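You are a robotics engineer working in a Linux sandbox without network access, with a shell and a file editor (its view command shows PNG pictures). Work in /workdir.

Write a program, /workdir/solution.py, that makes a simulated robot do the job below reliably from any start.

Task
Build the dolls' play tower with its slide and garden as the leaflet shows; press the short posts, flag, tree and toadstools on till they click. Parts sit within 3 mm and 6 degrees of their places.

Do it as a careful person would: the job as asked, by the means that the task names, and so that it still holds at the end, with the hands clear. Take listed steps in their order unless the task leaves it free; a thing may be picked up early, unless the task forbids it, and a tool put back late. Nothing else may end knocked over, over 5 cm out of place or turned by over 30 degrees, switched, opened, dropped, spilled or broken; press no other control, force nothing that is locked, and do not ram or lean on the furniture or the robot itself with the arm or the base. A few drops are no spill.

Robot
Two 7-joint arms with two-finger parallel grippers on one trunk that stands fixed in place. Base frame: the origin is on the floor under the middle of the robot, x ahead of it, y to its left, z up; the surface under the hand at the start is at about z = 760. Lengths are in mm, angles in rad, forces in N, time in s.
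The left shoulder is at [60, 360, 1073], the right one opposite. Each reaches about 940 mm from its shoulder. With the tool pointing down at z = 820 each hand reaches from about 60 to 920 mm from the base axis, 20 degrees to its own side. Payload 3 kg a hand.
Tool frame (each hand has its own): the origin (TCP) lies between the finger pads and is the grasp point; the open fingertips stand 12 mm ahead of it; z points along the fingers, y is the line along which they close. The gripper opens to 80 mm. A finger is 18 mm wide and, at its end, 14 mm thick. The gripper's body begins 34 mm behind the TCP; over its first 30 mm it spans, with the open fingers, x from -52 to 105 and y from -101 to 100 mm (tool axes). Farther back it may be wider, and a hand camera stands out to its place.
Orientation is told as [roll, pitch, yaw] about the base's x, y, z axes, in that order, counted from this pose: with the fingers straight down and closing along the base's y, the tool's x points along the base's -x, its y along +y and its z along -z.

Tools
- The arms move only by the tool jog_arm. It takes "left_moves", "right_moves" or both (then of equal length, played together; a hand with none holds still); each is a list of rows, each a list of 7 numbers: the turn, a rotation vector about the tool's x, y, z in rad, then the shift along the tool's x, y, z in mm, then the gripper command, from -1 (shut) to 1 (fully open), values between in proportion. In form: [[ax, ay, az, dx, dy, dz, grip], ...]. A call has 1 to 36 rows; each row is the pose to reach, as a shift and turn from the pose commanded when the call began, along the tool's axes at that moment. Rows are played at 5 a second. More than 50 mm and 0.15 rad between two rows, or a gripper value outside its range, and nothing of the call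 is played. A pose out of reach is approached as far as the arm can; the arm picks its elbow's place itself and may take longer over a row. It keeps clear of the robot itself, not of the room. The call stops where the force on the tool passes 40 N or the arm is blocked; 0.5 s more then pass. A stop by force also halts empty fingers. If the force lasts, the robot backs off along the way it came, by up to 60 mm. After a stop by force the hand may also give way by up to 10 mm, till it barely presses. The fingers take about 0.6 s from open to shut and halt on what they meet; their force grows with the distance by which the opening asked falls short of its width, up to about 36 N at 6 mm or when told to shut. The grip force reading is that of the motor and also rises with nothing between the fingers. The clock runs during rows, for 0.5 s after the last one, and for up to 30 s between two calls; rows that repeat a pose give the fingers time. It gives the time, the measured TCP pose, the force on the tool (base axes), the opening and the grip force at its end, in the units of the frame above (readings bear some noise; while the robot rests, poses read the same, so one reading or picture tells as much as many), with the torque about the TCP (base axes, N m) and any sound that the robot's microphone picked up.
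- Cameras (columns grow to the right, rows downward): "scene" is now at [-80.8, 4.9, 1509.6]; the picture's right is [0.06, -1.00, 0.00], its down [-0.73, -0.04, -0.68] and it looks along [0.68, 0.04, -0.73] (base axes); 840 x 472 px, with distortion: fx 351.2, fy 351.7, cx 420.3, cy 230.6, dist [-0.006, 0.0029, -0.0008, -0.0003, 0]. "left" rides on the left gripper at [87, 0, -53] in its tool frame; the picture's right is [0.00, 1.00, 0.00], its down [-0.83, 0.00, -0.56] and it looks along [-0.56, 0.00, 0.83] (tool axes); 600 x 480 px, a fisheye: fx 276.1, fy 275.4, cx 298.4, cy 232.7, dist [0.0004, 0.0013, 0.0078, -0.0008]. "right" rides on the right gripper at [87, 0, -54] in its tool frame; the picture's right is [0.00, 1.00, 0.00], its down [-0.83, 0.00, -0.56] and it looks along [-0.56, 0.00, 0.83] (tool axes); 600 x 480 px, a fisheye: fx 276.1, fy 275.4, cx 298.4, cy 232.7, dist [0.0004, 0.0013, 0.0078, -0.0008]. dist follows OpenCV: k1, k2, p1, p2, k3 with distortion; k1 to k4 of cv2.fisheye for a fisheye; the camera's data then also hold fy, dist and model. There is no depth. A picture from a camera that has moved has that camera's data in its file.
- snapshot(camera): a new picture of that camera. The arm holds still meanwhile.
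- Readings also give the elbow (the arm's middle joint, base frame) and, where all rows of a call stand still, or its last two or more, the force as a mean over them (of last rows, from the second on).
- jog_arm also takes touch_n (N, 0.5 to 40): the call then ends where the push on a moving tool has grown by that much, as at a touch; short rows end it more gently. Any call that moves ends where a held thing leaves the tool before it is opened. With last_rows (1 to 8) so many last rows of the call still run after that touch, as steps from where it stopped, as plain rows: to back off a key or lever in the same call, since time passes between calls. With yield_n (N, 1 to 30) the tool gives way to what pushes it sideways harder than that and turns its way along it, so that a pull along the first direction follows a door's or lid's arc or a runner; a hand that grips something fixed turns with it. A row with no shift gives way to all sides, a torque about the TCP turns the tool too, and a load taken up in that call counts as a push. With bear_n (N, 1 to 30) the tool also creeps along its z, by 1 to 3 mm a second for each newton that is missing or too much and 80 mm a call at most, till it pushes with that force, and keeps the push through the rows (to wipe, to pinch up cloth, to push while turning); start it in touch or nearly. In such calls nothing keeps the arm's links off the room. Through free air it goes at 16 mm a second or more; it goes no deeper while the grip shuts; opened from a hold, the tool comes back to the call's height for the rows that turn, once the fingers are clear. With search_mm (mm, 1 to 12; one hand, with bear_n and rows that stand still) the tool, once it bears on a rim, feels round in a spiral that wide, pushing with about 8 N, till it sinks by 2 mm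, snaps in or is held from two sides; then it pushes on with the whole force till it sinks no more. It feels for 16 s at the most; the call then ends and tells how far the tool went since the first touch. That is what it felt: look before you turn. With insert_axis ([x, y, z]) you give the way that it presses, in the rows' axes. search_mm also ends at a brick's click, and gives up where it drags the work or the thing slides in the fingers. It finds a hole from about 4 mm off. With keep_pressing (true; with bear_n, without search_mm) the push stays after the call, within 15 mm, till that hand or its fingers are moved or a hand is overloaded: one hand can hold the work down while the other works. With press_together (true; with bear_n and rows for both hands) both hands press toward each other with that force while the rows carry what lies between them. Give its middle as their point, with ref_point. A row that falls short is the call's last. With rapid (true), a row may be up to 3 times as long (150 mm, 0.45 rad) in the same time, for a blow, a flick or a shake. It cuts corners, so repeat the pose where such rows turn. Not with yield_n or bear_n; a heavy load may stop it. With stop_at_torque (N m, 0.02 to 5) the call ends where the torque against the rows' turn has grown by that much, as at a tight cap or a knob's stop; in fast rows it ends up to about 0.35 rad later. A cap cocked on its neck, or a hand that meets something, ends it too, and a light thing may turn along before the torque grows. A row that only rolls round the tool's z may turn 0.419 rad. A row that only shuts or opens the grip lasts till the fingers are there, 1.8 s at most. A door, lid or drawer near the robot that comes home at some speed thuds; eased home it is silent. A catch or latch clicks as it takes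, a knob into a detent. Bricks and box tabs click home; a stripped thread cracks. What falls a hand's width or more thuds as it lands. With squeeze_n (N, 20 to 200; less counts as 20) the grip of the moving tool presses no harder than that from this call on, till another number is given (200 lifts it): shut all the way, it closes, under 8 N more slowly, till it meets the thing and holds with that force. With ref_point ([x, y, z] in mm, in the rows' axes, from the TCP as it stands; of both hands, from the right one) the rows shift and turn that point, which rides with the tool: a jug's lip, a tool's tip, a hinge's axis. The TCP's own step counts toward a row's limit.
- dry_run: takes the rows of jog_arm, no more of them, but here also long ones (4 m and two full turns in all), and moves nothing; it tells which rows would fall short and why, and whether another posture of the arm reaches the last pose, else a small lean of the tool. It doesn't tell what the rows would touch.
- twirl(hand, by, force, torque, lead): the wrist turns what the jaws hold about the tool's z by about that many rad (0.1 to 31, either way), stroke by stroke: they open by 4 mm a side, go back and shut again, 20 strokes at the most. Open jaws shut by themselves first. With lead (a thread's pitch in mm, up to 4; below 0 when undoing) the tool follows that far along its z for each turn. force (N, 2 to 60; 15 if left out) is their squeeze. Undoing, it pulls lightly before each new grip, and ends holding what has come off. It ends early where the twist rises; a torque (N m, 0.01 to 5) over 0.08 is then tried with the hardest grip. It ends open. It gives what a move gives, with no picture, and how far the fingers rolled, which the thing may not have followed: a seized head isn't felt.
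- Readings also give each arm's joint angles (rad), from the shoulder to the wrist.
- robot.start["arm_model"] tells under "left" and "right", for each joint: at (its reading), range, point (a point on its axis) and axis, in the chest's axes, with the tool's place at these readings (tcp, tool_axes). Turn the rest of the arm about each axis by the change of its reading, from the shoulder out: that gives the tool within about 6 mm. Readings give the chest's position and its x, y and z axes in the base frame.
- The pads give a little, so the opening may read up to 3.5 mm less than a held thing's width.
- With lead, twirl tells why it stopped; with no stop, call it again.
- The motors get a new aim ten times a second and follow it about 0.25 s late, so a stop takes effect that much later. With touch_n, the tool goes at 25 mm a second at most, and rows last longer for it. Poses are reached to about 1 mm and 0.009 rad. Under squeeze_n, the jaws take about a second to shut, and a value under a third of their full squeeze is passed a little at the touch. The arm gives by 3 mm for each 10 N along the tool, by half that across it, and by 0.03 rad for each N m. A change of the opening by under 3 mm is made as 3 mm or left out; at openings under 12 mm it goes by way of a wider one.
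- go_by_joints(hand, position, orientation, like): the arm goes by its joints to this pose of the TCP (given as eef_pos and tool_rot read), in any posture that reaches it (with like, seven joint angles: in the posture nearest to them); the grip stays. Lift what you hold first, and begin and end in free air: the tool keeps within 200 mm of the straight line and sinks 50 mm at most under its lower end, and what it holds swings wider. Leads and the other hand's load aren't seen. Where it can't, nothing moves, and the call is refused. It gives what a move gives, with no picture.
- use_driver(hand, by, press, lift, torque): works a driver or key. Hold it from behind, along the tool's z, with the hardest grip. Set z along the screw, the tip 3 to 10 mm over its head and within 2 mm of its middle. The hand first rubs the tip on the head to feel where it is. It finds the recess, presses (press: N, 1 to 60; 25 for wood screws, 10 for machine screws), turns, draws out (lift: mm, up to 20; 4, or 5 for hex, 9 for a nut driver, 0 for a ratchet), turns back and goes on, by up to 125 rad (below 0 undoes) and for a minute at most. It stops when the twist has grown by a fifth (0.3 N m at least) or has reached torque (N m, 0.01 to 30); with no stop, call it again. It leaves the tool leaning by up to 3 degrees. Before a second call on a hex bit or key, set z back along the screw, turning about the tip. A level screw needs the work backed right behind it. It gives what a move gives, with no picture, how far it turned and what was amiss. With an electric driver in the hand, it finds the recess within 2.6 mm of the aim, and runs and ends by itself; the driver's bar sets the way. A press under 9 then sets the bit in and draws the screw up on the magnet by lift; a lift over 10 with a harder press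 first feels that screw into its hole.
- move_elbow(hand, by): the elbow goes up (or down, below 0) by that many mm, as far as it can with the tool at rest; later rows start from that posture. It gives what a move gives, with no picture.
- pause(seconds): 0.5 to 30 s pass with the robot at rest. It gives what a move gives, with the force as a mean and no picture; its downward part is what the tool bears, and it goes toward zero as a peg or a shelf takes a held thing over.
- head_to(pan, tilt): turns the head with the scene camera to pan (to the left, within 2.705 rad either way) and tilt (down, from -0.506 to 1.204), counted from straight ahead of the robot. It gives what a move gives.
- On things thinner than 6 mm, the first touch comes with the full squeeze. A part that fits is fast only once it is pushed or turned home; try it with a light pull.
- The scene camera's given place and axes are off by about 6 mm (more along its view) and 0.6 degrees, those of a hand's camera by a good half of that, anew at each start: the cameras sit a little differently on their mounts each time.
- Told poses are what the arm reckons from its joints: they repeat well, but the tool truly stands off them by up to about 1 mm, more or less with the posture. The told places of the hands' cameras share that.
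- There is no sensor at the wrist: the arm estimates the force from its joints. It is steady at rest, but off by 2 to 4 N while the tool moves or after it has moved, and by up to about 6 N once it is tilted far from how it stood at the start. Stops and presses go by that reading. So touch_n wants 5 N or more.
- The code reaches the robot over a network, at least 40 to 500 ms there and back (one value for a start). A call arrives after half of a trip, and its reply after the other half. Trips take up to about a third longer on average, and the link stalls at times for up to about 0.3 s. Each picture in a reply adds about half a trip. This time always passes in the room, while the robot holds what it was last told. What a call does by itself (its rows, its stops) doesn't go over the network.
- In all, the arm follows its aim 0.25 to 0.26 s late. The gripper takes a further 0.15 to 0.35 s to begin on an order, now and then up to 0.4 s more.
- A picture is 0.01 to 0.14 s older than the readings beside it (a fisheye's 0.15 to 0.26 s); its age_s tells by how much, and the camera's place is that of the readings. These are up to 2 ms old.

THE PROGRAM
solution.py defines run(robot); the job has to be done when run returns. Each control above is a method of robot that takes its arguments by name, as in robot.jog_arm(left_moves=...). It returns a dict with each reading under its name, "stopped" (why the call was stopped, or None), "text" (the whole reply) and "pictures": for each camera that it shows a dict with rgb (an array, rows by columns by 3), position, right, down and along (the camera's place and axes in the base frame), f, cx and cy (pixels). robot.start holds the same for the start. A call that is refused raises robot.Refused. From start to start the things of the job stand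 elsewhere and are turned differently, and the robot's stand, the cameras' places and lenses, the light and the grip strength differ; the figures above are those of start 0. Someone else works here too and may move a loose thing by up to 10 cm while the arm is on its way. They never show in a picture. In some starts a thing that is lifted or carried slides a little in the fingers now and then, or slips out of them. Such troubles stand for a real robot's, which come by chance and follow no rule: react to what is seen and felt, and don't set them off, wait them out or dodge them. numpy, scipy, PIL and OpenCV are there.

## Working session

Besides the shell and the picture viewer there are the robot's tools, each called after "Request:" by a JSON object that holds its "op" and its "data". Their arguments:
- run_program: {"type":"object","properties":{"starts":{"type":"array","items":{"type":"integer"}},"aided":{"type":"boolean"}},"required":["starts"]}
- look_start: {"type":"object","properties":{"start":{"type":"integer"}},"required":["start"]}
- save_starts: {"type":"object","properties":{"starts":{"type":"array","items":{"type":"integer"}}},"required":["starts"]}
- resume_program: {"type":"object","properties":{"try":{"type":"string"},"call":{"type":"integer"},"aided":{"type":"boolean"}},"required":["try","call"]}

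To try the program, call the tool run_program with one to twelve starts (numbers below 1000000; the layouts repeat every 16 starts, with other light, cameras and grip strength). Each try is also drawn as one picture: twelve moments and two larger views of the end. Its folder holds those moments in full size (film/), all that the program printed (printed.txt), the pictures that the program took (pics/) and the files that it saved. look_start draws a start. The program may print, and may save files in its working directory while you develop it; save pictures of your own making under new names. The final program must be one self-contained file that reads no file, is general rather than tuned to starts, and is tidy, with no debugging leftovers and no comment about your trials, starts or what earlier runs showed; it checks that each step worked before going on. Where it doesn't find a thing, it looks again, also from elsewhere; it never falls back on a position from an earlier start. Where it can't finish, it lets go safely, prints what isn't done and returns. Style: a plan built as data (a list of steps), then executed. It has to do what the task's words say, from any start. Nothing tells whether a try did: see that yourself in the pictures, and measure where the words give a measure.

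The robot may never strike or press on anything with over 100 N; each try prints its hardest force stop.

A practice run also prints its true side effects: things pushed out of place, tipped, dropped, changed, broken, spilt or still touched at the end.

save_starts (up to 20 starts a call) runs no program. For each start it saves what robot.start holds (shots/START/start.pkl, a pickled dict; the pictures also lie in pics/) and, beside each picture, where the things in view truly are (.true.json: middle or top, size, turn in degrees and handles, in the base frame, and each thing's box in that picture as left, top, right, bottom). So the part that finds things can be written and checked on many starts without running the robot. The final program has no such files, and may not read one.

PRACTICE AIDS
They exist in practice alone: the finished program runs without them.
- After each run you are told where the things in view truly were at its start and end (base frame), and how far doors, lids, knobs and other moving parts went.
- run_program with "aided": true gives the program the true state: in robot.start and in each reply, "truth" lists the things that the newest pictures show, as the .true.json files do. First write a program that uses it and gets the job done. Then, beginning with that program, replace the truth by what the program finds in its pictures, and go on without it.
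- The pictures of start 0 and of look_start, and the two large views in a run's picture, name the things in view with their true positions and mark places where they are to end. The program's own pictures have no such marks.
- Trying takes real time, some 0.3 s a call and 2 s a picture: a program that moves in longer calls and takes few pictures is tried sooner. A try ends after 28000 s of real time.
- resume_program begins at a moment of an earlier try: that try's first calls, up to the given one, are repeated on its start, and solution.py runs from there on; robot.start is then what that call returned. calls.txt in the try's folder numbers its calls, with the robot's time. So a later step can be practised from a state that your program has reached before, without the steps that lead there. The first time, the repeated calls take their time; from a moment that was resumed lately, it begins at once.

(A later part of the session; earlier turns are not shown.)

```bash
cd /workdir; cat src/h_hands.py
```

```text
# ---------------------------------------------------------------------------
# Taking a part and setting it down
# ---------------------------------------------------------------------------

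# How far a part may sit from its pose in the hand: as taken, after it has sunk or swung too, and with the fingers open.
AS_TAKEN = (1, 0.7, 0.8, 0.01, 0.012, 0.03)
SUNK = (1.5, 0.7, 8, 0.01, 0.02, 0.03)
SWUNG = (3, 0.7, 6, 0.02, 0.25, 0.05)
CLINGING = (5, 5, 3, 0.03, 0.03, 0.03)
SWINGS = [(0, 0, z, 0, angle, 0) for z in (0, -10) for angle in (0, 0.35, -0.35, 0.7, -0.7)]
# How far the plate, and the parts that take another, may show from their poses.
PLATE_SEEN = (4, 4, 0.5, 0.002, 0.002, 0.03)
HOST_SEEN = (1.5, 1.5, 0.5, 0.004, 0.004, 0.02)
# Places to try round a seat: toward the camera, where it judges worst, and across.
PECKS = [(0, 0, 0)] + [(sign * x, sign * y, 0) for x, y in ((1.8, 0), (0.9, 1.4), (0.9, -1.4), (3.6, 0), (0, 2.8), (2.7, 1.4),
                                                            (2.7, -1.4), (1.8, 2.8), (1.8, -2.8)) for sign in (1, -1)]
IN_SEAT = 3.5
# A hand that turns by so much while it feels for the way in has sunk on one side of the part only.
TIPPED = 0.045
CLICK_FORCES = (18, 27, 33)
# After so many setbacks in one grip, a part is just laid down.
HOPELESS = 4
CLOSE_VIEWS = [(75, 0, 170), (0, 0, 170), (-85, 5, 170), (-170, 5, 170)]


@dataclass
class Hold:
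    """A part between the fingers."""
    arm: Arm
    part: Thing
    grip: Grip
    inside: np.ndarray        # the part's pose in the tool's frame
    taken: np.ndarray         # that pose when it was taken, or when it was last seen to have slid
    setbacks: int = 0

    @property
    def pose(self):
        return self.arm.pose @ self.inside

    @property
    def width(self):
        return self.grip.pinch.width

    @property
    def load(self):
        return apply(self.inside, self.part.kind.solid.surface[::3])

    @property
    def firm(self):
        """Whether the fingers still stand as far apart as the part is wide."""
        return self.arm.width > max(self.width - 4, 0.5 * self.width)

    def tool_for(self, seat, height):
        """The tool's pose at which the part stands at a height over a seat."""
        return shift(z=height) @ aligned(self.part.kind, seat, self.pose) @ inverse(self.inside)


class Handler(Surveyor):
    """Picks and places parts under the eye of the hand's camera."""

    aim = None                # the reach that a hand is on its way to

    def approach(self, part, reach):
        """Brings the open hand to a part, measuring on the way where it lies."""
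        table, arm, self.aim = self.table, reach.arm, reach
        part.pose = reach.part
        relative = inverse(part.pose) @ reach.tool
        self.call_up(arm)
        arm.opening = reach.grip.opening
        ready = reach.tool @ STAND_OFF
        way = Planner(table).way_out(arm, ready, 60, arm.opening)
        self.travel(arm, way.pop())
        views = [self.look(arm)]
        table.review(views[-1], table.things)
        arm.ease(way + [part.pose @ relative @ STAND_OFF])
        views.append(self.look(arm))
        table.review(views[-1], [part])
        pose, result = table.fitted(views, part.kind, part.pose, (3, 3, 0.6, 0.003, 0.003, 0.1), (6, 3, 2), part)
        trace("part", result.values.round(2), round(result.share, 2), round(result.filled, 2), round(result.matched))
        if result.good:
            part.pose = aligned(part.kind, pose, reach.part)
        elif result.filled < 0.35 or len(part.missed_from) < 2:
            part.miss(views[-1])
            part.lost = True
            raise Trouble(f"the {part.kind.name} does not show clearly")
        part.missed_from.clear()
        tool = part.pose @ relative
        arm.ease([tool @ shift(z=-36), tool], 8)

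    def pick(self, part, take):
        arm, grip = take.arm, take.grip
        self.approach(part, take)
        arm.grip(0)
        if abs(arm.width + 0.5 - grip.pinch.width) > min(3.5, 0.6 * grip.pinch.width):
            raise Trouble(f"the fingers shut to {arm.width:.1f} mm")
        x, _, z = apply(inverse(arm.pose) @ part.pose, grip.pinch.point) - apply(inverse(grip.tool), grip.pinch.point)
        inside = shift(x, 0, z) @ inverse(grip.tool)
        self.hold, part.clicked, part.laid_out = Hold(arm, part, grip, inside, inside), False, False

    def snatch(self, part, take):
        """Takes a part by whatever comes between the pads, which serves only to lay it down elsewhere."""
        arm = take.arm
        self.approach(part, take)
        arm.grip(0)
        if arm.width < 1.5:
            raise Trouble("the fingers shut on nothing")
        inside = inverse(arm.pose) @ part.pose
        self.hold = Hold(arm, part, replace(take.grip, pinch=Pinch((0, 0, 0), arm.width + 0.5)), inside, inside, HOPELESS)

    def lift(self):
        hold = self.hold
        hold.part.pose = hold.pose
        hold.arm.ease([shift(z=self.table.depth(hold.part) + LIFT) @ hold.arm.pose], 8)

    def inspect_hold(self, view):
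        """Measures how the part sits between the fingers."""
        hold, kind = self.hold, self.hold.part.kind
        to_camera = inverse(view.pose) @ view.tool
        sights = self.table.sights([view], kind, view.tool @ hold.inside, hold.part)

        def inside(values):
            return hold.taken @ hold.grip.frame @ nudge(values) @ inverse(hold.grip.frame)

        def fitted(sigmas, reaches, start=None):
            return fit(sights, lambda values: [to_camera @ inside(values)] * len(sights), sigmas, reaches, start, 0.6)

        result = firm = fitted(AS_TAKEN, (6, 3, 2))
        for sigmas, start in [(SUNK, None)] + [(SWUNG, start) for start in SWINGS]:
            if start is None or not result.sure and not (kind.pale and result.good):
                other = fitted(sigmas, (30, 14, 6, 3, 2), start)
                if (other.against(result.values) > 8 + 2 * result.against(other.values)
                        and other.share > max(result.share - 0.03, min(2 * firm.share, 0.55)) and other.filled > result.filled - 0.1):
                    result = other
        trace("hold", *[f"{r.values[:3].round(1)} {(r.values[3:] / DEG).round(1)} {r.share:.2f} {r.filled:.2f} {r.matched:.0f}" for r in [firm] + [result] * (result is not firm)], "SLID" * (result is not firm))
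        if not hold.firm or result.share < 0.28:
            raise Trouble("the part is not seen between the fingers")
        hold.inside = inside(result.values)
        if result is not firm:
            hold.taken = hold.inside
        hold.part.pose = hold.pose

    def measure_plate(self, views):
        """Brings the plate's pose up to date. Gives the shift by which the views show it off that level pose."""
        table = self.table
        table.review(views[-1], [table.plate])
        pose, result = table.fitted(views, PLATE, table.plate.pose, PLATE_SEEN, (10, 5, 3, 2))
        trace("plate", result.values[:3], result.values[3:] / DEG, round(result.share, 2), round(result.matched))
        if not result.good and result.sought > 80 and table.plate.miss(views[-1]):
            raise Changed("the plate is not where it was")
        if not result.good or result.sought < 80:
            return np.eye(4)
        table.move_plate(pose)
        return pose @ inverse(table.plate.pose)

    def find_seat(self, views, step):
        """Where the part has to go, as the plate and the parts that take it show in the views."""
        table = self.table
        seat = self.measure_plate(views) @ table.seat(step)
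        sights, poses = [], []
        for host in table.parts:
            if host.step and host.kind is step.host:
                found = table.sights(views, host.kind, host.pose, host)
                sights += found
                poses += [inverse(table.seat(step)) @ host.pose] * len(found)
        if not sights:
            return seat

        def poses_at(values):
            return [inverse(sight[0].pose) @ seat @ nudge(values) @ pose for sight, pose in zip(sights, poses)]

        result = fit(sights, poses_at, HOST_SEEN, (10, 6, 3, 2))
        trace("host", result.values[:3], result.values[3:] / DEG, round(result.share, 2), round(result.matched))
        return seat @ nudge(result.values)

    def carry(self, move):
        """Brings the held part to just over its goal, measuring both on the way. Gives the goal's pose."""
        hold, step, self.aim = self.hold, move.step, move.put
        arm, kind, travel = hold.arm, hold.part.kind, move.travel
        ready = shift(z=travel + LIFT) @ move.put.tool
        way = Planner(self.table, hold.part).way_out(arm, ready, 35, hold.width, hold.load)
        self.travel(arm, way[-1])
        views, goal = [], move.put.part
        for height in (None, travel + LIFT, travel + 4):
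            if height:
                arm.ease([hold.tool_for(goal, height)], 12)
            views = views[-1:] + [self.look(arm)]
            self.inspect_hold(views[-1])
            if not height:
                self.table.review(views[-1], self.others())
            if step:
                goal = self.find_seat(views, step)
            trace("off", (hold.pose - goal)[:3, 3], round(offset_between(kind, goal, hold.pose)[1] / DEG, 1))
            tool = hold.tool_for(goal, 0)
            if not arm.reaches(tool) or Planner(self.table, hold.part).room(arm, tool, hold.grip.opening)[0] < -2:
                raise Changed("the part has slid, so that the hand has no room")
        return goal

    def line_up(self, seat, height):
        """Brings the held part exactly over a seat, coming down to it each time so that the joints rest alike."""
        hold = self.hold
        for _ in range(3):
            goal = hold.tool_for(seat, height)
            if np.linalg.norm((hold.pose - seat)[:2, 3]) < 0.35 and angle_between(goal, hold.arm.pose) < 0.007:
                break
            hold.arm.move([shift(z=5) @ goal, goal], 10)
        trace("lined", (hold.pose - seat)[:3, 3], round(angle_between(goal, hold.arm.pose) / DEG, 1))

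    def sink(self, seat):
        """Lowers the held part till it touches. Gives its height over the seat."""
        hold = self.hold
        hold.arm.push(-UP * (max((hold.pose - seat)[2, 3], 0) + 6), 6)
        trace("sunk", (hold.pose - seat)[:3, 3], hold.arm.force)
        return (hold.pose - seat)[2, 3]

    def feel(self, seat, radius):
        """Lets the held part, which is in touch, feel round for its way in. Gives its height over the seat."""
        arm = self.hold.arm
        before = arm.pose
        arm.play([before] * 2, bear_n=10, search_mm=radius, insert_axis=[float(v) for v in -before[2, :3]])
        trace("search", radius, (self.hold.pose - seat)[:3, 3], arm.reply["stopped"])
        if angle_between(before, arm.pose) > TIPPED:
            raise Trouble("the part has tipped over a rim")
        return self.sink(seat)

    def insert(self, seat, travel):
        """Lets the held part down into its seat; where it meets a rim, tries round about and then feels for it."""
        arm, lowest, highest = self.hold.arm, math.inf, travel
        across = turn(z=heading(arm.pose))
        for peck in PECKS:
            self.line_up(shift(*apply(across, peck)) @ seat, travel + 4)
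            height = self.sink(seat)
            highest = max(highest, height)
            home = IN_SEAT + min(highest - travel, 4)
            if home < height < lowest - 0.4:
                lowest = height
                arm.press(12)
                height = self.sink(seat)
                if home < height < highest - 1.2:
                    height = self.feel(seat, 2)
            if height < home:
                return
        self.line_up(seat, travel + 4)
        if self.sink(seat) > home and self.feel(seat, 5) > home:
            raise Trouble("the part does not go in")

    def click(self, arm, heard_before):
        """Presses harder and harder till a click is heard. Tells whether one was."""
        for force in CLICK_FORCES:
            if arm.clicks == heard_before:
                z0 = arm.pose[2, 3]  # dev
                arm.press(force)
                trace("pressed", force, round(arm.pose[2, 3] - z0, 1), arm.force)
        return arm.clicks > heard_before

    def centre(self, step):
        """Shifts the seated part, and with it the loose posts under it, to stand plumb over its place on the plate."""
        arm, error = self.hold.arm, (self.table.seat(step) - self.hold.pose)[:3, 3] * [1, 1, 0]
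        if np.linalg.norm(error) > 1:
            arm.push(error * min(2.5 / np.linalg.norm(error), 1), 6)
            trace("centred", error, (self.table.seat(step) - self.hold.pose)[:3, 3])

    def release(self):
        """Opens the fingers and draws them back; if the part comes along, grips it again. Gives a view from there."""
        hold, self.hold = self.hold, None
        arm, part = hold.arm, hold.part
        arm.grip(hold.grip.opening)
        arm.ease([arm.pose @ STAND_OFF])
        view = self.look(arm)
        _, stayed = self.table.fitted([view], part.kind, part.pose, SEATED, without=part)
        _, came = self.table.fitted([view], part.kind, hold.pose, CLINGING, (24, 12, 6, 3, 2), part)
        trace("released", *[f"{r.share:.2f} {r.filled:.2f} {r.matched:.0f}" for r in (stayed, came)])
        if came.good and came.score > stayed.score and not part.clicked:
            arm.grip(0)
            if hold.firm:
                self.hold = hold
                raise Changed(f"the {part.kind.name} clings to a finger")
            arm.grip(hold.grip.opening)
        return view

    def place(self, move):
        hold, step = self.hold, move.step
        arm, part = hold.arm, hold.part
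        goal, heard_before = self.carry(move), arm.clicks
        if move.travel:
            self.insert(goal, move.travel)
        else:
            self.sink(goal)
        if step and step.clicks:
            part.clicked = self.click(arm, heard_before)
        elif step:
            arm.press(9)
        if step and step.sways:
            self.centre(step)
        part.pose, part.doubt = aligned(part.kind, goal, hold.pose), 2.0
        view = self.release()
        if step:
            self.check_seat(part, step, arm, [view, self.look_across(arm, part)])
        elif lean(goal) > 0.01:
            part.pose, part.lost, part.laid_out = self.table.settled(part.kind, part.pose), True, True
        else:
            self.table.review(view, [part])

    def verdicts(self, views, placed):
        """Measures the (part, step) pairs that should be in their seats. Tells for each part in view whether it is."""
        table, found = self.table, {}
        offset = self.measure_plate(views)
        for part, step in placed:
            seat = aligned(part.kind, table.seat(step), part.pose)
            _, result = table.fitted(views, part.kind, offset @ seat, SEATED, (14, 8, 4, 2), part)
            trace("placed", step.name, result.values[:3], result.values[3:] / DEG, round(result.share, 2), round(result.filled, 2), round(result.matched), "plate", table.plate.pose[:3, 3])
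            shows = result.good or result.filled > 0.6 and (part.clicked or part.kind.pale and result.faint)
            if result.sought > 60:
                pose = table.perched(views, part, offset @ seat, varied(part.kind, seat, result.values))
                found[part] = table.sits(replace(part, pose=pose, lost=not shows), step)
        return found

    def check_seat(self, part, step, arm, views):
        """Makes sure that a part sits in its seat: by these views, or else by more from all round."""
        table = self.table
        part.pose = aligned(part.kind, table.seat(step), part.pose)
        first = self.verdicts(views, [(part, step)]).get(part)
        if not first:
            views = self.look_round(arm, part.middle, CLOSE_VIEWS)
            if not self.verdicts(views, [(part, step)]).get(part, first is None):
                pose, result = table.fitted(views, part.kind, part.pose, ANYHOW, (16, 8, 4, 2), part)
                part.step, part.pose, part.lost = None, table.perched(views, part, part.pose, pose), not result.good
                raise Trouble(f"the {part.kind.name} does not sit in its place")
        part.pose = aligned(part.kind, table.seat(step), part.pose)

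    def look_across(self, arm, part):
        """A view of a part that the hand has just left, from a quarter turn round."""
        spin = arm.spin(arm.pose) / DEG
        return self.look_round(arm, part.middle, [(spin - math.copysign(85, spin + 45), 5, 170)])[0]

    def press_home(self, part, step):
        """Presses with the fingertips on a part that stands in its seat but has not clicked."""
        planner = Planner(self.table, part)
        reaches = [planner.reach(arm, grip, part.kind, part.pose, LIFT) for arm in self.arms for grip in presses(part.kind)]
        reach = min(filter(None, reaches), key=lambda reach: reach.cost + reach.grip.cost, default=None)
        if not reach:
            raise Trouble(f"no hand can press on the {part.kind.name}")
        arm, heard_before = reach.arm, reach.arm.clicks
        self.approach(part, reach)
        arm.push(-UP * 14, 6)
        part.clicked = self.click(arm, heard_before)
        arm.ease([arm.pose @ STAND_OFF])
        self.check_seat(part, step, arm, [self.look(arm), self.look_across(arm, part)])

    def lay_down(self):
        """Lays the held part on a bare piece of the table, leaning the hand where that helps to right it."""
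        hold, table = self.hold, self.table
        arm, part = hold.arm, hold.part
        planner, held = Planner(table, part), np.vstack([hold.load, *hand_corners(hold.width)])
        options = []
        for tilt in np.arange(-30, 61, 15) * DEG:
            attitude = turn(y=-tilt) @ FINGERS_DOWN
            lowest = apply(attitude, held)[:, 2].min()
            fall = apply(attitude, hold.load)[:, 2].min() - lowest
            merit = 8 * lean(part.kind.toppled(attitude @ hold.inside)) + fall / 4 + abs(tilt)
            for (cost, spot), yaw in product(table.free_spots(part)[:5], np.arange(8) * math.pi / 4):
                pose = turn(z=yaw) @ attitude
                pose[:3, 3] = spot - [*apply(pose @ hold.inside, part.kind.solid.middle)[:2], lowest - 5]
                options.append((merit + cost + planner.strain(arm, pose, hold.grip.opening, 50, math.inf), pose))
        cost, pose = min(options, key=lambda option: option[0], default=(math.inf, None))
        if cost < math.inf:
            self.travel(arm, shift(z=50) @ pose)
        arm.touch(arm.path([shift(z=table.height - 10 - apply(arm.pose, held)[:, 2].min()) @ arm.pose], 3.0), 6)
        part.pose, part.lost, part.laid_out = hold.pose, True, False
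        self.release()
        part.pose = table.settled(part.kind, part.pose)

    def recover(self, trouble):
        """Brings the hand that was at work into a safe state and sees what has become of the things near it."""
        hold, aim, self.aim = self.hold, self.aim, None
        if aim and not isinstance(trouble, Changed) and LEFT_THE_TOOL not in str(trouble):
            aim.arm.failures.append(aim.tool)
            if hold:
                hold.setbacks += 1
        if hold:
            hold.arm.grip(0)
            if hold.firm:
                self.lift()
                return
            self.hold, part = None, hold.part
            part.pose, part.lost = shift(z=self.table.height - hold.pose[2, 3]) @ hold.pose, True
        if aim:
            arm = aim.arm
            arm.grip(aim.grip.opening)
            if min(Planner(self.table).room(arm, arm.pose, arm.opening)) < 12:
                arm.ease([arm.pose @ STAND_OFF])
            self.table.review(self.look(arm), self.others())
```

```bash
cd /workdir; cat src/e_table.py
```

```text
# ---------------------------------------------------------------------------
# What lies on the table, as far as the pictures have shown it
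# ---------------------------------------------------------------------------

# How far a thing may be expected from its pose: shifts along x, y, z and turns about them.
LYING = (6, 6, 1.0, 0.003, 0.003, 0.12)
SEATED = (1, 1, 4, 0.02, 0.02, 0.05)
ANYHOW = (6, 6, 6, 0.15, 0.15, 0.15)


@dataclass(eq=False)
class Thing:
    kind: Kind
    pose: np.ndarray
    doubt: float = 6.0        # how far off the pose may be
    step: Step = None         # the step that built it in
    clicked: bool = False
    lost: bool = False
    laid_out: bool = False    # whether a hand has laid it where it is
    searches: int = 0
    missed_from: list = field(default_factory=list)   # the camera's places from which it did not show as expected

    def miss(self, view):
        """Takes it for lost, unless a view from the same place has raised that alarm before. Tells whether it does."""
        eye = view.pose[:3, 3]
        self.lost = all(np.linalg.norm(eye - other) > 30 for other in self.missed_from)
        self.missed_from.append(eye)
        return self.lost

    @property
    def middle(self):
        return apply(self.pose, self.kind.solid.middle)

    def outside(self, points):
        """How far the points lie beside the thing's outline on the table; below 0 within it."""
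        return (np.abs(apply(inverse(self.pose), points)[..., :2]) - self.kind.solid.high[:2]).max(-1)

    def covers(self, points):
        return self.outside(points) < 0


def varied(kind, pose, values):
    """The pose, shifted and turned about the kind's middle along the axes in which it is given."""
    middle = apply(pose, kind.solid.middle)
    return shift(*middle) @ nudge(values) @ shift(*-middle) @ pose


def offset_between(kind, pose, other):
    """The distance and the angle between two poses of a kind, leaving out the turns that do not change it."""
    gap = float(np.linalg.norm(apply(pose, kind.solid.middle) - apply(other, kind.solid.middle)))
    if not kind.folds:
        return gap, lean(inverse(pose) @ other)
    return gap, min(angle_between(pose @ alike, other) for alike in kind.turns)


def aligned(kind, pose, like):
    """Of the poses in which the kind looks the same as at pose, the one that is turned most nearly as like is."""
    if kind.folds:
        return min((pose @ alike for alike in kind.turns), key=lambda option: angle_between(option, like))
    between = inverse(pose) @ like
    return pose @ turn(z=math.atan2(between[1, 0] - between[0, 1], between[0, 0] + between[1, 1]))


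def rivals(kind, scored, most):
    """The best of the (score, pose) guesses that are turned unlike each other."""
    scored, chosen = sorted(scored, key=lambda guess: -guess[0]), []
    for score, pose in scored:
        if len(chosen) == most or chosen and score < 0.6 * scored[0][0]:
            break
        if all(offset_between(kind, pose, rival)[1] > 0.45 for rival in chosen):
            chosen.append(pose)
    return chosen


class Table:
    def __init__(self):
        self.height = 760.0
        self.plate = None
        self.trays, self.parts = [], []
        self.clutter = np.zeros((0, 3), np.float32)
        self.bare_spots, self.holders = [], []

    @property
    def things(self):
        return self.parts + [self.plate] * (self.plate is not None)

    def missing(self, kind):
        return dict(KIT)[kind] - sum(part.kind is kind for part in self.parts)

    def level(self, pose):
        """The pose that lies flat on the table where the given one does."""
        return shift(*pose[:2, 3], self.height) @ turn(z=heading(pose))

    def floor(self, points):
        """The height of the table, tray or plate under the points."""
        heights = np.full(points.shape[:-1], self.height)
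        for tray in self.trays:
            heights[tray.covers(points)] = self.height + TRAY_FLOOR
        if self.plate:
            heights[self.plate.covers(points)] = self.height + PLATE_TOP
        return heights

    def settled(self, kind, pose):
        """The pose in which a kind comes to rest when it is let go at this one."""
        middle = apply(pose, kind.solid.middle)
        return shift(*middle[:2], self.floor(middle[None])[0]) @ kind.toppled(pose)

    def beyond_work(self, points):
        """How far the points lie beside or behind the trays and the plate, where other people's things stand."""
        bases = self.trays + [self.plate] * (self.plate is not None)
        if not bases:
            return np.full(points.shape[:-1], 200.0)
        gaps = np.min([base.outside(points) for base in bases], axis=0)
        front = min(apply(base.pose, base.kind.solid.corners)[:, 0].min() for base in bases)
        return np.minimum(gaps, points[..., 0] - front)

    def map_clutter(self, views):
        """Keeps the points near the work that stand on the table and through which no view shows a bare surface."""
        grid = level_grid(8.0)[:, :, None] + np.outer(self.height + np.arange(16, 270, 8.0), UP)
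        beyond = self.beyond_work(grid[:, :, 0])
        nearby = (beyond > 8) & (beyond < 140)
        points = grid[nearby]
        hidden, bare = np.zeros(points.shape[:2]), np.zeros(points.shape[:2], bool)
        for view in views:
            pixels = view.pixels(apply(inverse(view.pose), points))
            shown = sample(view.open_part, pixels) > 0.9
            clear = sample(cv2.blur(view.likely("bare"), (7, 7)), pixels) > 0.85
            bare |= shown & clear
            hidden += shown & ~clear
        filled = np.zeros(grid.shape[:3], bool)
        filled[nearby] = ~bare & (hidden >= 3)
        lumps = ndimage.label(ndimage.binary_dilation(filled), np.ones((3, 3, 3)))[0]
        self.clutter = grid[filled & np.isin(lumps, lumps[:, :, :3])].astype(np.float32)

    def map_bare_spots(self, views):
        """Keeps places in front of the work where the table is bare all round."""
        grid = level_grid(8.0) + UP * self.height
        votes, voters = 0, 0.5
        for view in views:
            pixels = view.pixels(apply(inverse(view.pose), grid))
            shown = sample(view.open_part, pixels) > 0.9
            votes, voters = votes + shown * sample(view.likely("white"), pixels), voters + shown
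        bare = ndimage.binary_erosion(votes / voters > 0.6, np.ones((17, 17)), border_value=1)
        spots = grid[::7, ::7][bare[::7, ::7]]
        self.bare_spots = spots[(self.beyond_work(spots) < 0) & (np.abs(spots[:, 1]) < 330)]

    def obstacles(self, without=(), ahead=()):
        """Points all over the things that the hand and its load must keep clear of, once the steps ahead are done."""
        clouds = [apply(thing.pose, thing.kind.solid.surface) for thing in self.parts if thing not in without]
        clouds += [apply(self.seat(step), step.kind.solid.surface) for step in ahead]
        if self.plate:
            clouds.append(apply(self.plate.pose, PLATE.solid.surface[PLATE.solid.surface[:, 2] > PLATE_TOP + 1]))
        clouds += [apply(tray.pose, TRAY_RIM.surface) for tray in self.trays]
        clouds += [apply(pose, kind.holder.surface) for kind, pose in self.holders]
        return np.vstack(clouds + [[0, 0, 0]]).astype(np.float32)

    def blockers(self, view, kind, pose, without=None):
        """The hand and the things that may hide a part of the kind at this pose, in the camera's frame."""
        to_camera = inverse(view.pose)
        target = apply(to_camera @ pose, kind.solid.middle)
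        found = [(view.hand, to_camera @ view.tool)] + [(kind.screen, to_camera @ pose)] * (kind.screen is not None)
        for thing in self.parts:
            middle, radius = apply(to_camera, thing.middle), thing.kind.solid.radius
            along = np.clip(middle @ unit(target), 0, np.linalg.norm(target))
            if thing is not without and np.linalg.norm(middle - along * unit(target)) < radius + kind.solid.radius:
                found.append((thing.kind.solid, to_camera @ thing.pose))
        return found

    def sights(self, views, kind, pose, without=None):
        """What there is to fit of a kind at about this pose; the posts that are fast in the plate count as a part of it."""
        looks = [(shape, colour, without) for shape, colour in kind.looks]
        if kind is PLATE:
            looks.append((PLATE_HOLES, "dark", None))
            looks += [(part.step.shape, part.kind.colour, part) for part in self.parts if part.step and part.kind is SHORT_POST]
        return [(view, shape, colour, self.blockers(view, kind, pose, itself)) for view in views for shape, colour, itself in looks]

    def fitted(self, views, kind, pose, sigmas=LYING, reaches=(6, 3, 2), without=None):
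        """The pose near the given one that the views show, and how well they do."""
        sights = self.sights(views, kind, pose, without)
        to_cameras = [inverse(sight[0].pose) for sight in sights]

        def poses_at(values):
            moved = varied(kind, pose, values)
            return [to_camera @ moved for to_camera in to_cameras]

        result = fit(sights, poses_at, sigmas, reaches)
        return varied(kind, pose, result.values), result

    def overlaps(self, kind, pose, without=None, leeway=0.03):
        """Whether a kind at this pose would be in the same place as a known thing."""
        points = apply(pose, kind.solid.surface[::5])
        middle = apply(pose, kind.solid.middle)
        for thing in self.trays if kind is TRAY else self.parts:
            apart = np.linalg.norm(thing.middle - middle)
            if thing is without or thing.lost or apart > thing.kind.solid.radius + kind.solid.radius:
                continue
            within = (thing.kind.solid.gap(apply(inverse(thing.pose), points)) < -1).mean()
            if apart < 10 or within > (0.03 if thing.kind.colour == kind.colour else leeway):
                return True
        return False

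    def search(self, views, kind, allowed=None, rest=None, without=None):
        """Yields the poses at which the views show the kind at rest, best guess first; allowed picks the places to try."""
        if kind in (TRAY, PLATE):
            found, reaches = flat_guesses(views, kind, self.height), (16, 10, 5, 3, 2)
        else:
            found, reaches = guesses(views, kind, shift(z=kind.raised) if rest is None else rest, self.floor, allowed), (8, 5, 3, 2)
        found.sort(key=lambda guess: -guess[0])
        for _ in range(10):
            if not found or found[0][0] < 0.15:
                return
            place = apply(found[0][1], kind.solid.middle)
            here = [np.linalg.norm(apply(pose, kind.solid.middle) - place) < 0.6 * kind.solid.radius for _, pose in found]
            fits = [self.fitted(views, kind, pose, reaches=reaches, without=without)
                    for pose in rivals(kind, list(compress(found, here)), 4)]
            found = [guess for guess, near in zip(found, here) if not near]
            pose, result = max(fits, key=lambda pair: pair[1].score)
            shows = result.faint and result.filled > 0.62 if kind in (TRAY, PLATE) else result.good and result.filled > 0.7
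            if shows and result.matched > 25 and not self.overlaps(kind, pose, without):
                yield pose, result

    def find_plate(self, views):
        self.plate = next((Thing(PLATE, pose) for pose, _ in self.search(views, PLATE)), None)
        return self.plate is not None

    def find_trays(self, views):
        self.trays = []
        for pose, _ in islice(self.search(views, TRAY), TRAY_COUNT):
            self.trays.append(Thing(TRAY, pose))
        return len(self.trays) == TRAY_COUNT

    def free_depths(self, view, thing):
        """How far off a lost thing would show in each direction of a view: up to other parts, but not before like ones."""
        depths = np.full(view.coarse_rays.shape[:2], 2000, np.float32)
        for part in self.parts:
            if not part.lost:
                reached = view.depths(part.kind.solid, part.pose)
                depths = np.minimum(depths, np.where(np.isfinite(reached) & (part.kind.colour == thing.kind.colour), 0, reached))
        return view.enlarged(cv2.erode(depths, np.ones((2, 2))))

    def clues(self, views, thing, place):
        """Lists the spots round a place where the views show the colour of a lost part, the likeliest first."""
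        radius = thing.kind.looks[0][0].radius
        step = float(np.clip(radius / 8, 4, 8))
        cells = level_grid(step)
        allowed = around(place, 240)(cells) & (self.beyond_work(cells) < 110)
        if not allowed.any():
            return []
        cells, allowed = (array[np.ix_(allowed.any(1), allowed.any(0))] for array in (cells, allowed))
        grid = cells[:, :, None] + np.outer(self.height + np.arange(4, 240, step), UP)
        points, votes, voters = grid[allowed], 0, 0
        for view in views:
            local = apply(inverse(view.pose), points)
            pixels = view.pixels(local)
            shown = sample(view.open_part, pixels) * (np.linalg.norm(local, axis=-1) < sample(self.free_depths(view, thing), pixels))
            votes, voters = votes + shown * sample(cv2.dilate(view.likely(thing.kind.colour), None), pixels), voters + shown
        filled = np.zeros(grid.shape[:3], np.float32)
        filled[allowed] = (votes > 1.5) * (votes > 0.7 * voters) * votes * (points[..., 2] > self.floor(points) + 1)
        density = ndimage.gaussian_filter(filled, radius / 3 / step) - ndimage.gaussian_filter(filled, radius / step)
        density /= 1 + np.linalg.norm((grid - thing.middle)[..., :2], axis=-1) / 300
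        spots, evidence, weights = [], grid[filled > 0], filled[filled > 0]
        while len(spots) < 3 and density.max() > 0.01:
            spot = grid[np.unravel_index(density.argmax(), density.shape)]
            density[np.linalg.norm(grid - spot, axis=-1) < radius + 15] = 0
            for _ in range(3):
                spot = np.average(evidence, axis=0, weights=weights * (np.linalg.norm(evidence - spot, axis=1) < 1.2 * radius) + 1e-9)
            if all(np.linalg.norm(spot - other) > 15 for other in spots):
                spots.append(spot)
        return spots

    def locate(self, views, thing, spot):
        """Seeks a lost part at a spot, however it may be turned. Tells whether it was found."""
        kind, found, masked = thing.kind, [], [copy(view) for view in views]
        for view in masked:
            view.open_part = view.open_part * (self.free_depths(view, thing) > np.linalg.norm(spot - view.pose[:3, 3]))
        for pose in rivals(kind, guesses_at(masked, kind, spot), 10):
            for reaches in ((12, 8, 5), (5, 3, 2)):
                pose, result = self.fitted(views, kind, pose, ANYHOW, reaches, thing)
            found.append((result.score, pose, result))
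            rest, middle = kind.toppled(pose), apply(pose, kind.solid.middle)
            floor, base = self.floor(middle[None])[0], middle[2] - apply(rest, kind.solid.middle)[2]
            pose, result = self.fitted(views, kind, shift(*middle[:2], floor if base < floor + 4 else base) @ rest, without=thing)
            found.append((result.score * (1.3 if lean(pose) < 0.05 else 1.2), pose, result))
        trace("locate", kind.name, spot.round(), *[f"| {s:.0f} {p[:3, 3].round()} {lean(p) / DEG:.0f} {r.share:.2f} {r.filled:.2f}" for s, p, r in sorted(found, key=lambda o: -o[0])[:3]])
        _, pose, result = max(found, key=lambda option: option[0])
        return result.good and self.accept(thing, pose, result)

    def supported(self, thing, pose):
        """Whether the thing at this pose would rest on something."""
        points = apply(pose, thing.kind.solid.surface)
        return (points[:, 2].min() > self.height - 4 and ((points[:, 2] - self.floor(points)).min() < 10
                or cKDTree(self.obstacles([thing])).query(points)[0].min() < 6))

    def accept(self, thing, pose, result):
        """Takes the pose for a lost thing if enough of it shows and it could lie so. Tells whether that is the case."""
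        crowded = thing is not self.plate and self.overlaps(thing.kind, pose, thing, 0.2 if result.sure else 0.03)
        if result.matched < 60 or crowded or not self.supported(thing, pose):
            return False
        self.update(thing, pose, 3.0)
        return True

    def update(self, thing, pose, doubt):
        thing.doubt, thing.lost, thing.searches = doubt, False, 0
        if thing.kind.two_faced and pose[2, 2] < 0:
            pose = pose @ shift(z=thing.kind.solid.high[2]) @ turn(x=math.pi)
        if thing is self.plate:
            self.move_plate(pose)
        else:
            thing.pose = aligned(thing.kind, pose, thing.pose)

    def follow(self, view, thing):
        """Brings a thing's pose up to date from a view. Tells whether it is not where it was."""
        kind, sight = thing.kind, view.pose[:3, 3] - thing.middle
        doubt = 2 + sight @ sight / (60 * max(sight[2], 1))
        if doubt > 14:
            return False
        pose, result = self.fitted([view], kind, thing.pose, reaches=(10, 5, 3, 2), without=thing)
        if result.sought < (250 if thing is self.plate else 50):
            return False
        if not result.sure and result.filled < 0.75:
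            rest = shift(*-thing.pose[:2, 3], -self.floor(thing.middle[None])[0]) @ thing.pose
            for other, better in islice(self.search([view], kind, around(thing.middle, 130), rest, thing), 1):
                if better.sure and better.share > result.share + 0.15 and thing.miss(view):
                    trace("elsewhere", kind.name, (other - thing.pose)[:3, 3], round(result.share, 2), round(result.filled, 2), round(better.share, 2))
                    if result.filled < 0.45 and not kind.pale:
                        self.update(thing, other, doubt)
                        thing.lost = True
                    return True
        if not result.good:
            trace("unsure", kind.name, round(result.share, 2), round(result.filled, 2), round(result.sought), round(doubt))
            return result.filled < 0.45 and result.sought > 80 and doubt < 10 and thing.miss(view)
        gap, angle = offset_between(kind, thing.pose, pose)
        moved = gap > doubt + thing.doubt or (angle > 0.2 and result.sure)
        if moved:
            trace("moved", kind.name, (pose - thing.pose)[:3, 3], round(angle, 2), round(result.share, 2), round(doubt))
        if moved or doubt < 1.2 * thing.doubt:
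            self.update(thing, pose, doubt)
        return moved

    def review(self, view, things):
        """Follows those of the things that are loose, and raises Changed if one of them has been moved."""
        moved = [thing.kind.name for thing in things if not (thing.step or thing.lost) and self.follow(view, thing)]
        if moved:
            raise Changed(f"not where it was: {', '.join(moved)}")

    def seat(self, step):
        return self.plate.pose @ step.seat

    def sits(self, part, step):
        """Whether the part is in the step's seat. One that has clicked there is taken to be home."""
        seat = self.seat(step)
        x, y, z = part.middle - apply(seat, part.kind.solid.middle)
        gap, angle = offset_between(part.kind, part.pose, seat)
        near = gap < 12 if part.clicked else math.hypot(x, y) < 3.5 and -6 < z < 2.5 and angle < 0.1
        return part.kind is step.kind and not part.lost and near

    def perched(self, views, part, seat, pose):
        """The measured pose of a part, unless it is a railing under one end of which clearly more of the deck shows."""
        gaps = []
        for view in views if part.kind is RAILING else []:
            facing = unit(apply(inverse(seat), view.pose[:3, 3]))[1]
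            points = apply(inverse(view.pose) @ seat, RAILING_ENDS * [1, np.sign(facing), 1])
            upper, pixels = points[RAILING_ENDS[..., 2] > 9], view.pixels(points)
            clear = unhidden(unit(upper), np.linalg.norm(upper, axis=1), self.blockers(view, RAILING, seat, part))
            if abs(facing) > 0.25 and clear.all() and view.shows(pixels).all():
                gaps.append(sample(view.likely(DECK.colour), pixels).mean(1) * np.ptp(RAILING_ENDS[..., 2]))
        trace("gaps", *gaps) if gaps else None  # dev
        gaps = np.mean(gaps or [(0, 0)], axis=0)
        return seat @ RAILING_PERCHES[gaps.argmax()] if np.ptp(gaps) > 3 else pose

    def blocks(self, part, step):
        """Whether a part lies where the step's part has to come down."""
        points = apply(inverse(self.seat(step)) @ part.pose, part.kind.solid.surface)
        return any(step.kind.solid.gap(points - UP * height).min() < 2 for height in (0, step.travel, 2 * step.travel))

    def depth(self, part):
        """How deep the part stands in one of its seats."""
        offsets = [(step, (part.pose - self.seat(step))[:3, 3]) for step in PLAN if step.kind is part.kind]
        return max([step.travel - z for step, (x, y, z) in offsets if math.hypot(x, y) < 6 and z > -6] + [0.0])

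    def free_spots(self, part):
        """Lists (cost, place) on the bare table where the part could be put, best first."""
        others = np.array([other.middle[:2] for other in self.parts if other is not part])
        found = [((max(170 - np.linalg.norm(others - spot[:2], axis=1).min(), 0) / 30) ** 2
                  + (np.linalg.norm(spot - self.plate.middle) / 300) ** 2, spot) for spot in self.bare_spots]
        return sorted(found, key=lambda pair: pair[0])

    def stands(self, part):
        """Lists (cost, pose, depth) where the part could be set aside upright, on the table or in a holder."""
        kind = part.kind
        if kind.stands:
            yaws = np.arange(0, 2 * math.pi / kind.folds, math.pi / 2) if kind.folds else [0]
            return [(cost, shift(*spot) @ turn(z=yaw), 0.0) for cost, spot in self.free_spots(part) for yaw in yaws][:20]
        return [(4.0, pose, HOLDER_DEPTH) for held, pose in self.holders
                if held is kind and all(other is part or distance(other.pose, pose) > 20 for other in self.parts)]

    def measure_tray(self, views, tray):
        """Brings a tray's pose up to date, with its holders."""
        pose, result = self.fitted(views, TRAY, self.level(tray.pose), reaches=(16, 8, 5, 3))
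        trace("tray", result.values.round(2), round(result.share, 2), round(result.matched))
        if result.share > 0.3:
            moved = self.level(pose) @ inverse(tray.pose)
            self.holders = [(kind, moved @ at if tray.covers(at[:3, 3]) else at) for kind, at in self.holders]
            tray.pose = self.level(pose)

    def move_plate(self, pose):
        """Takes a new pose of the plate, with what is built on it."""
        pose = self.level(pose)
        for part in self.parts:
            if part.step:
                part.pose = pose @ inverse(self.plate.pose) @ part.pose
        self.plate.pose = pose


def around(place, radius):
    return lambda points: np.linalg.norm(points[..., :2] - place[:2], axis=-1) < radius
```

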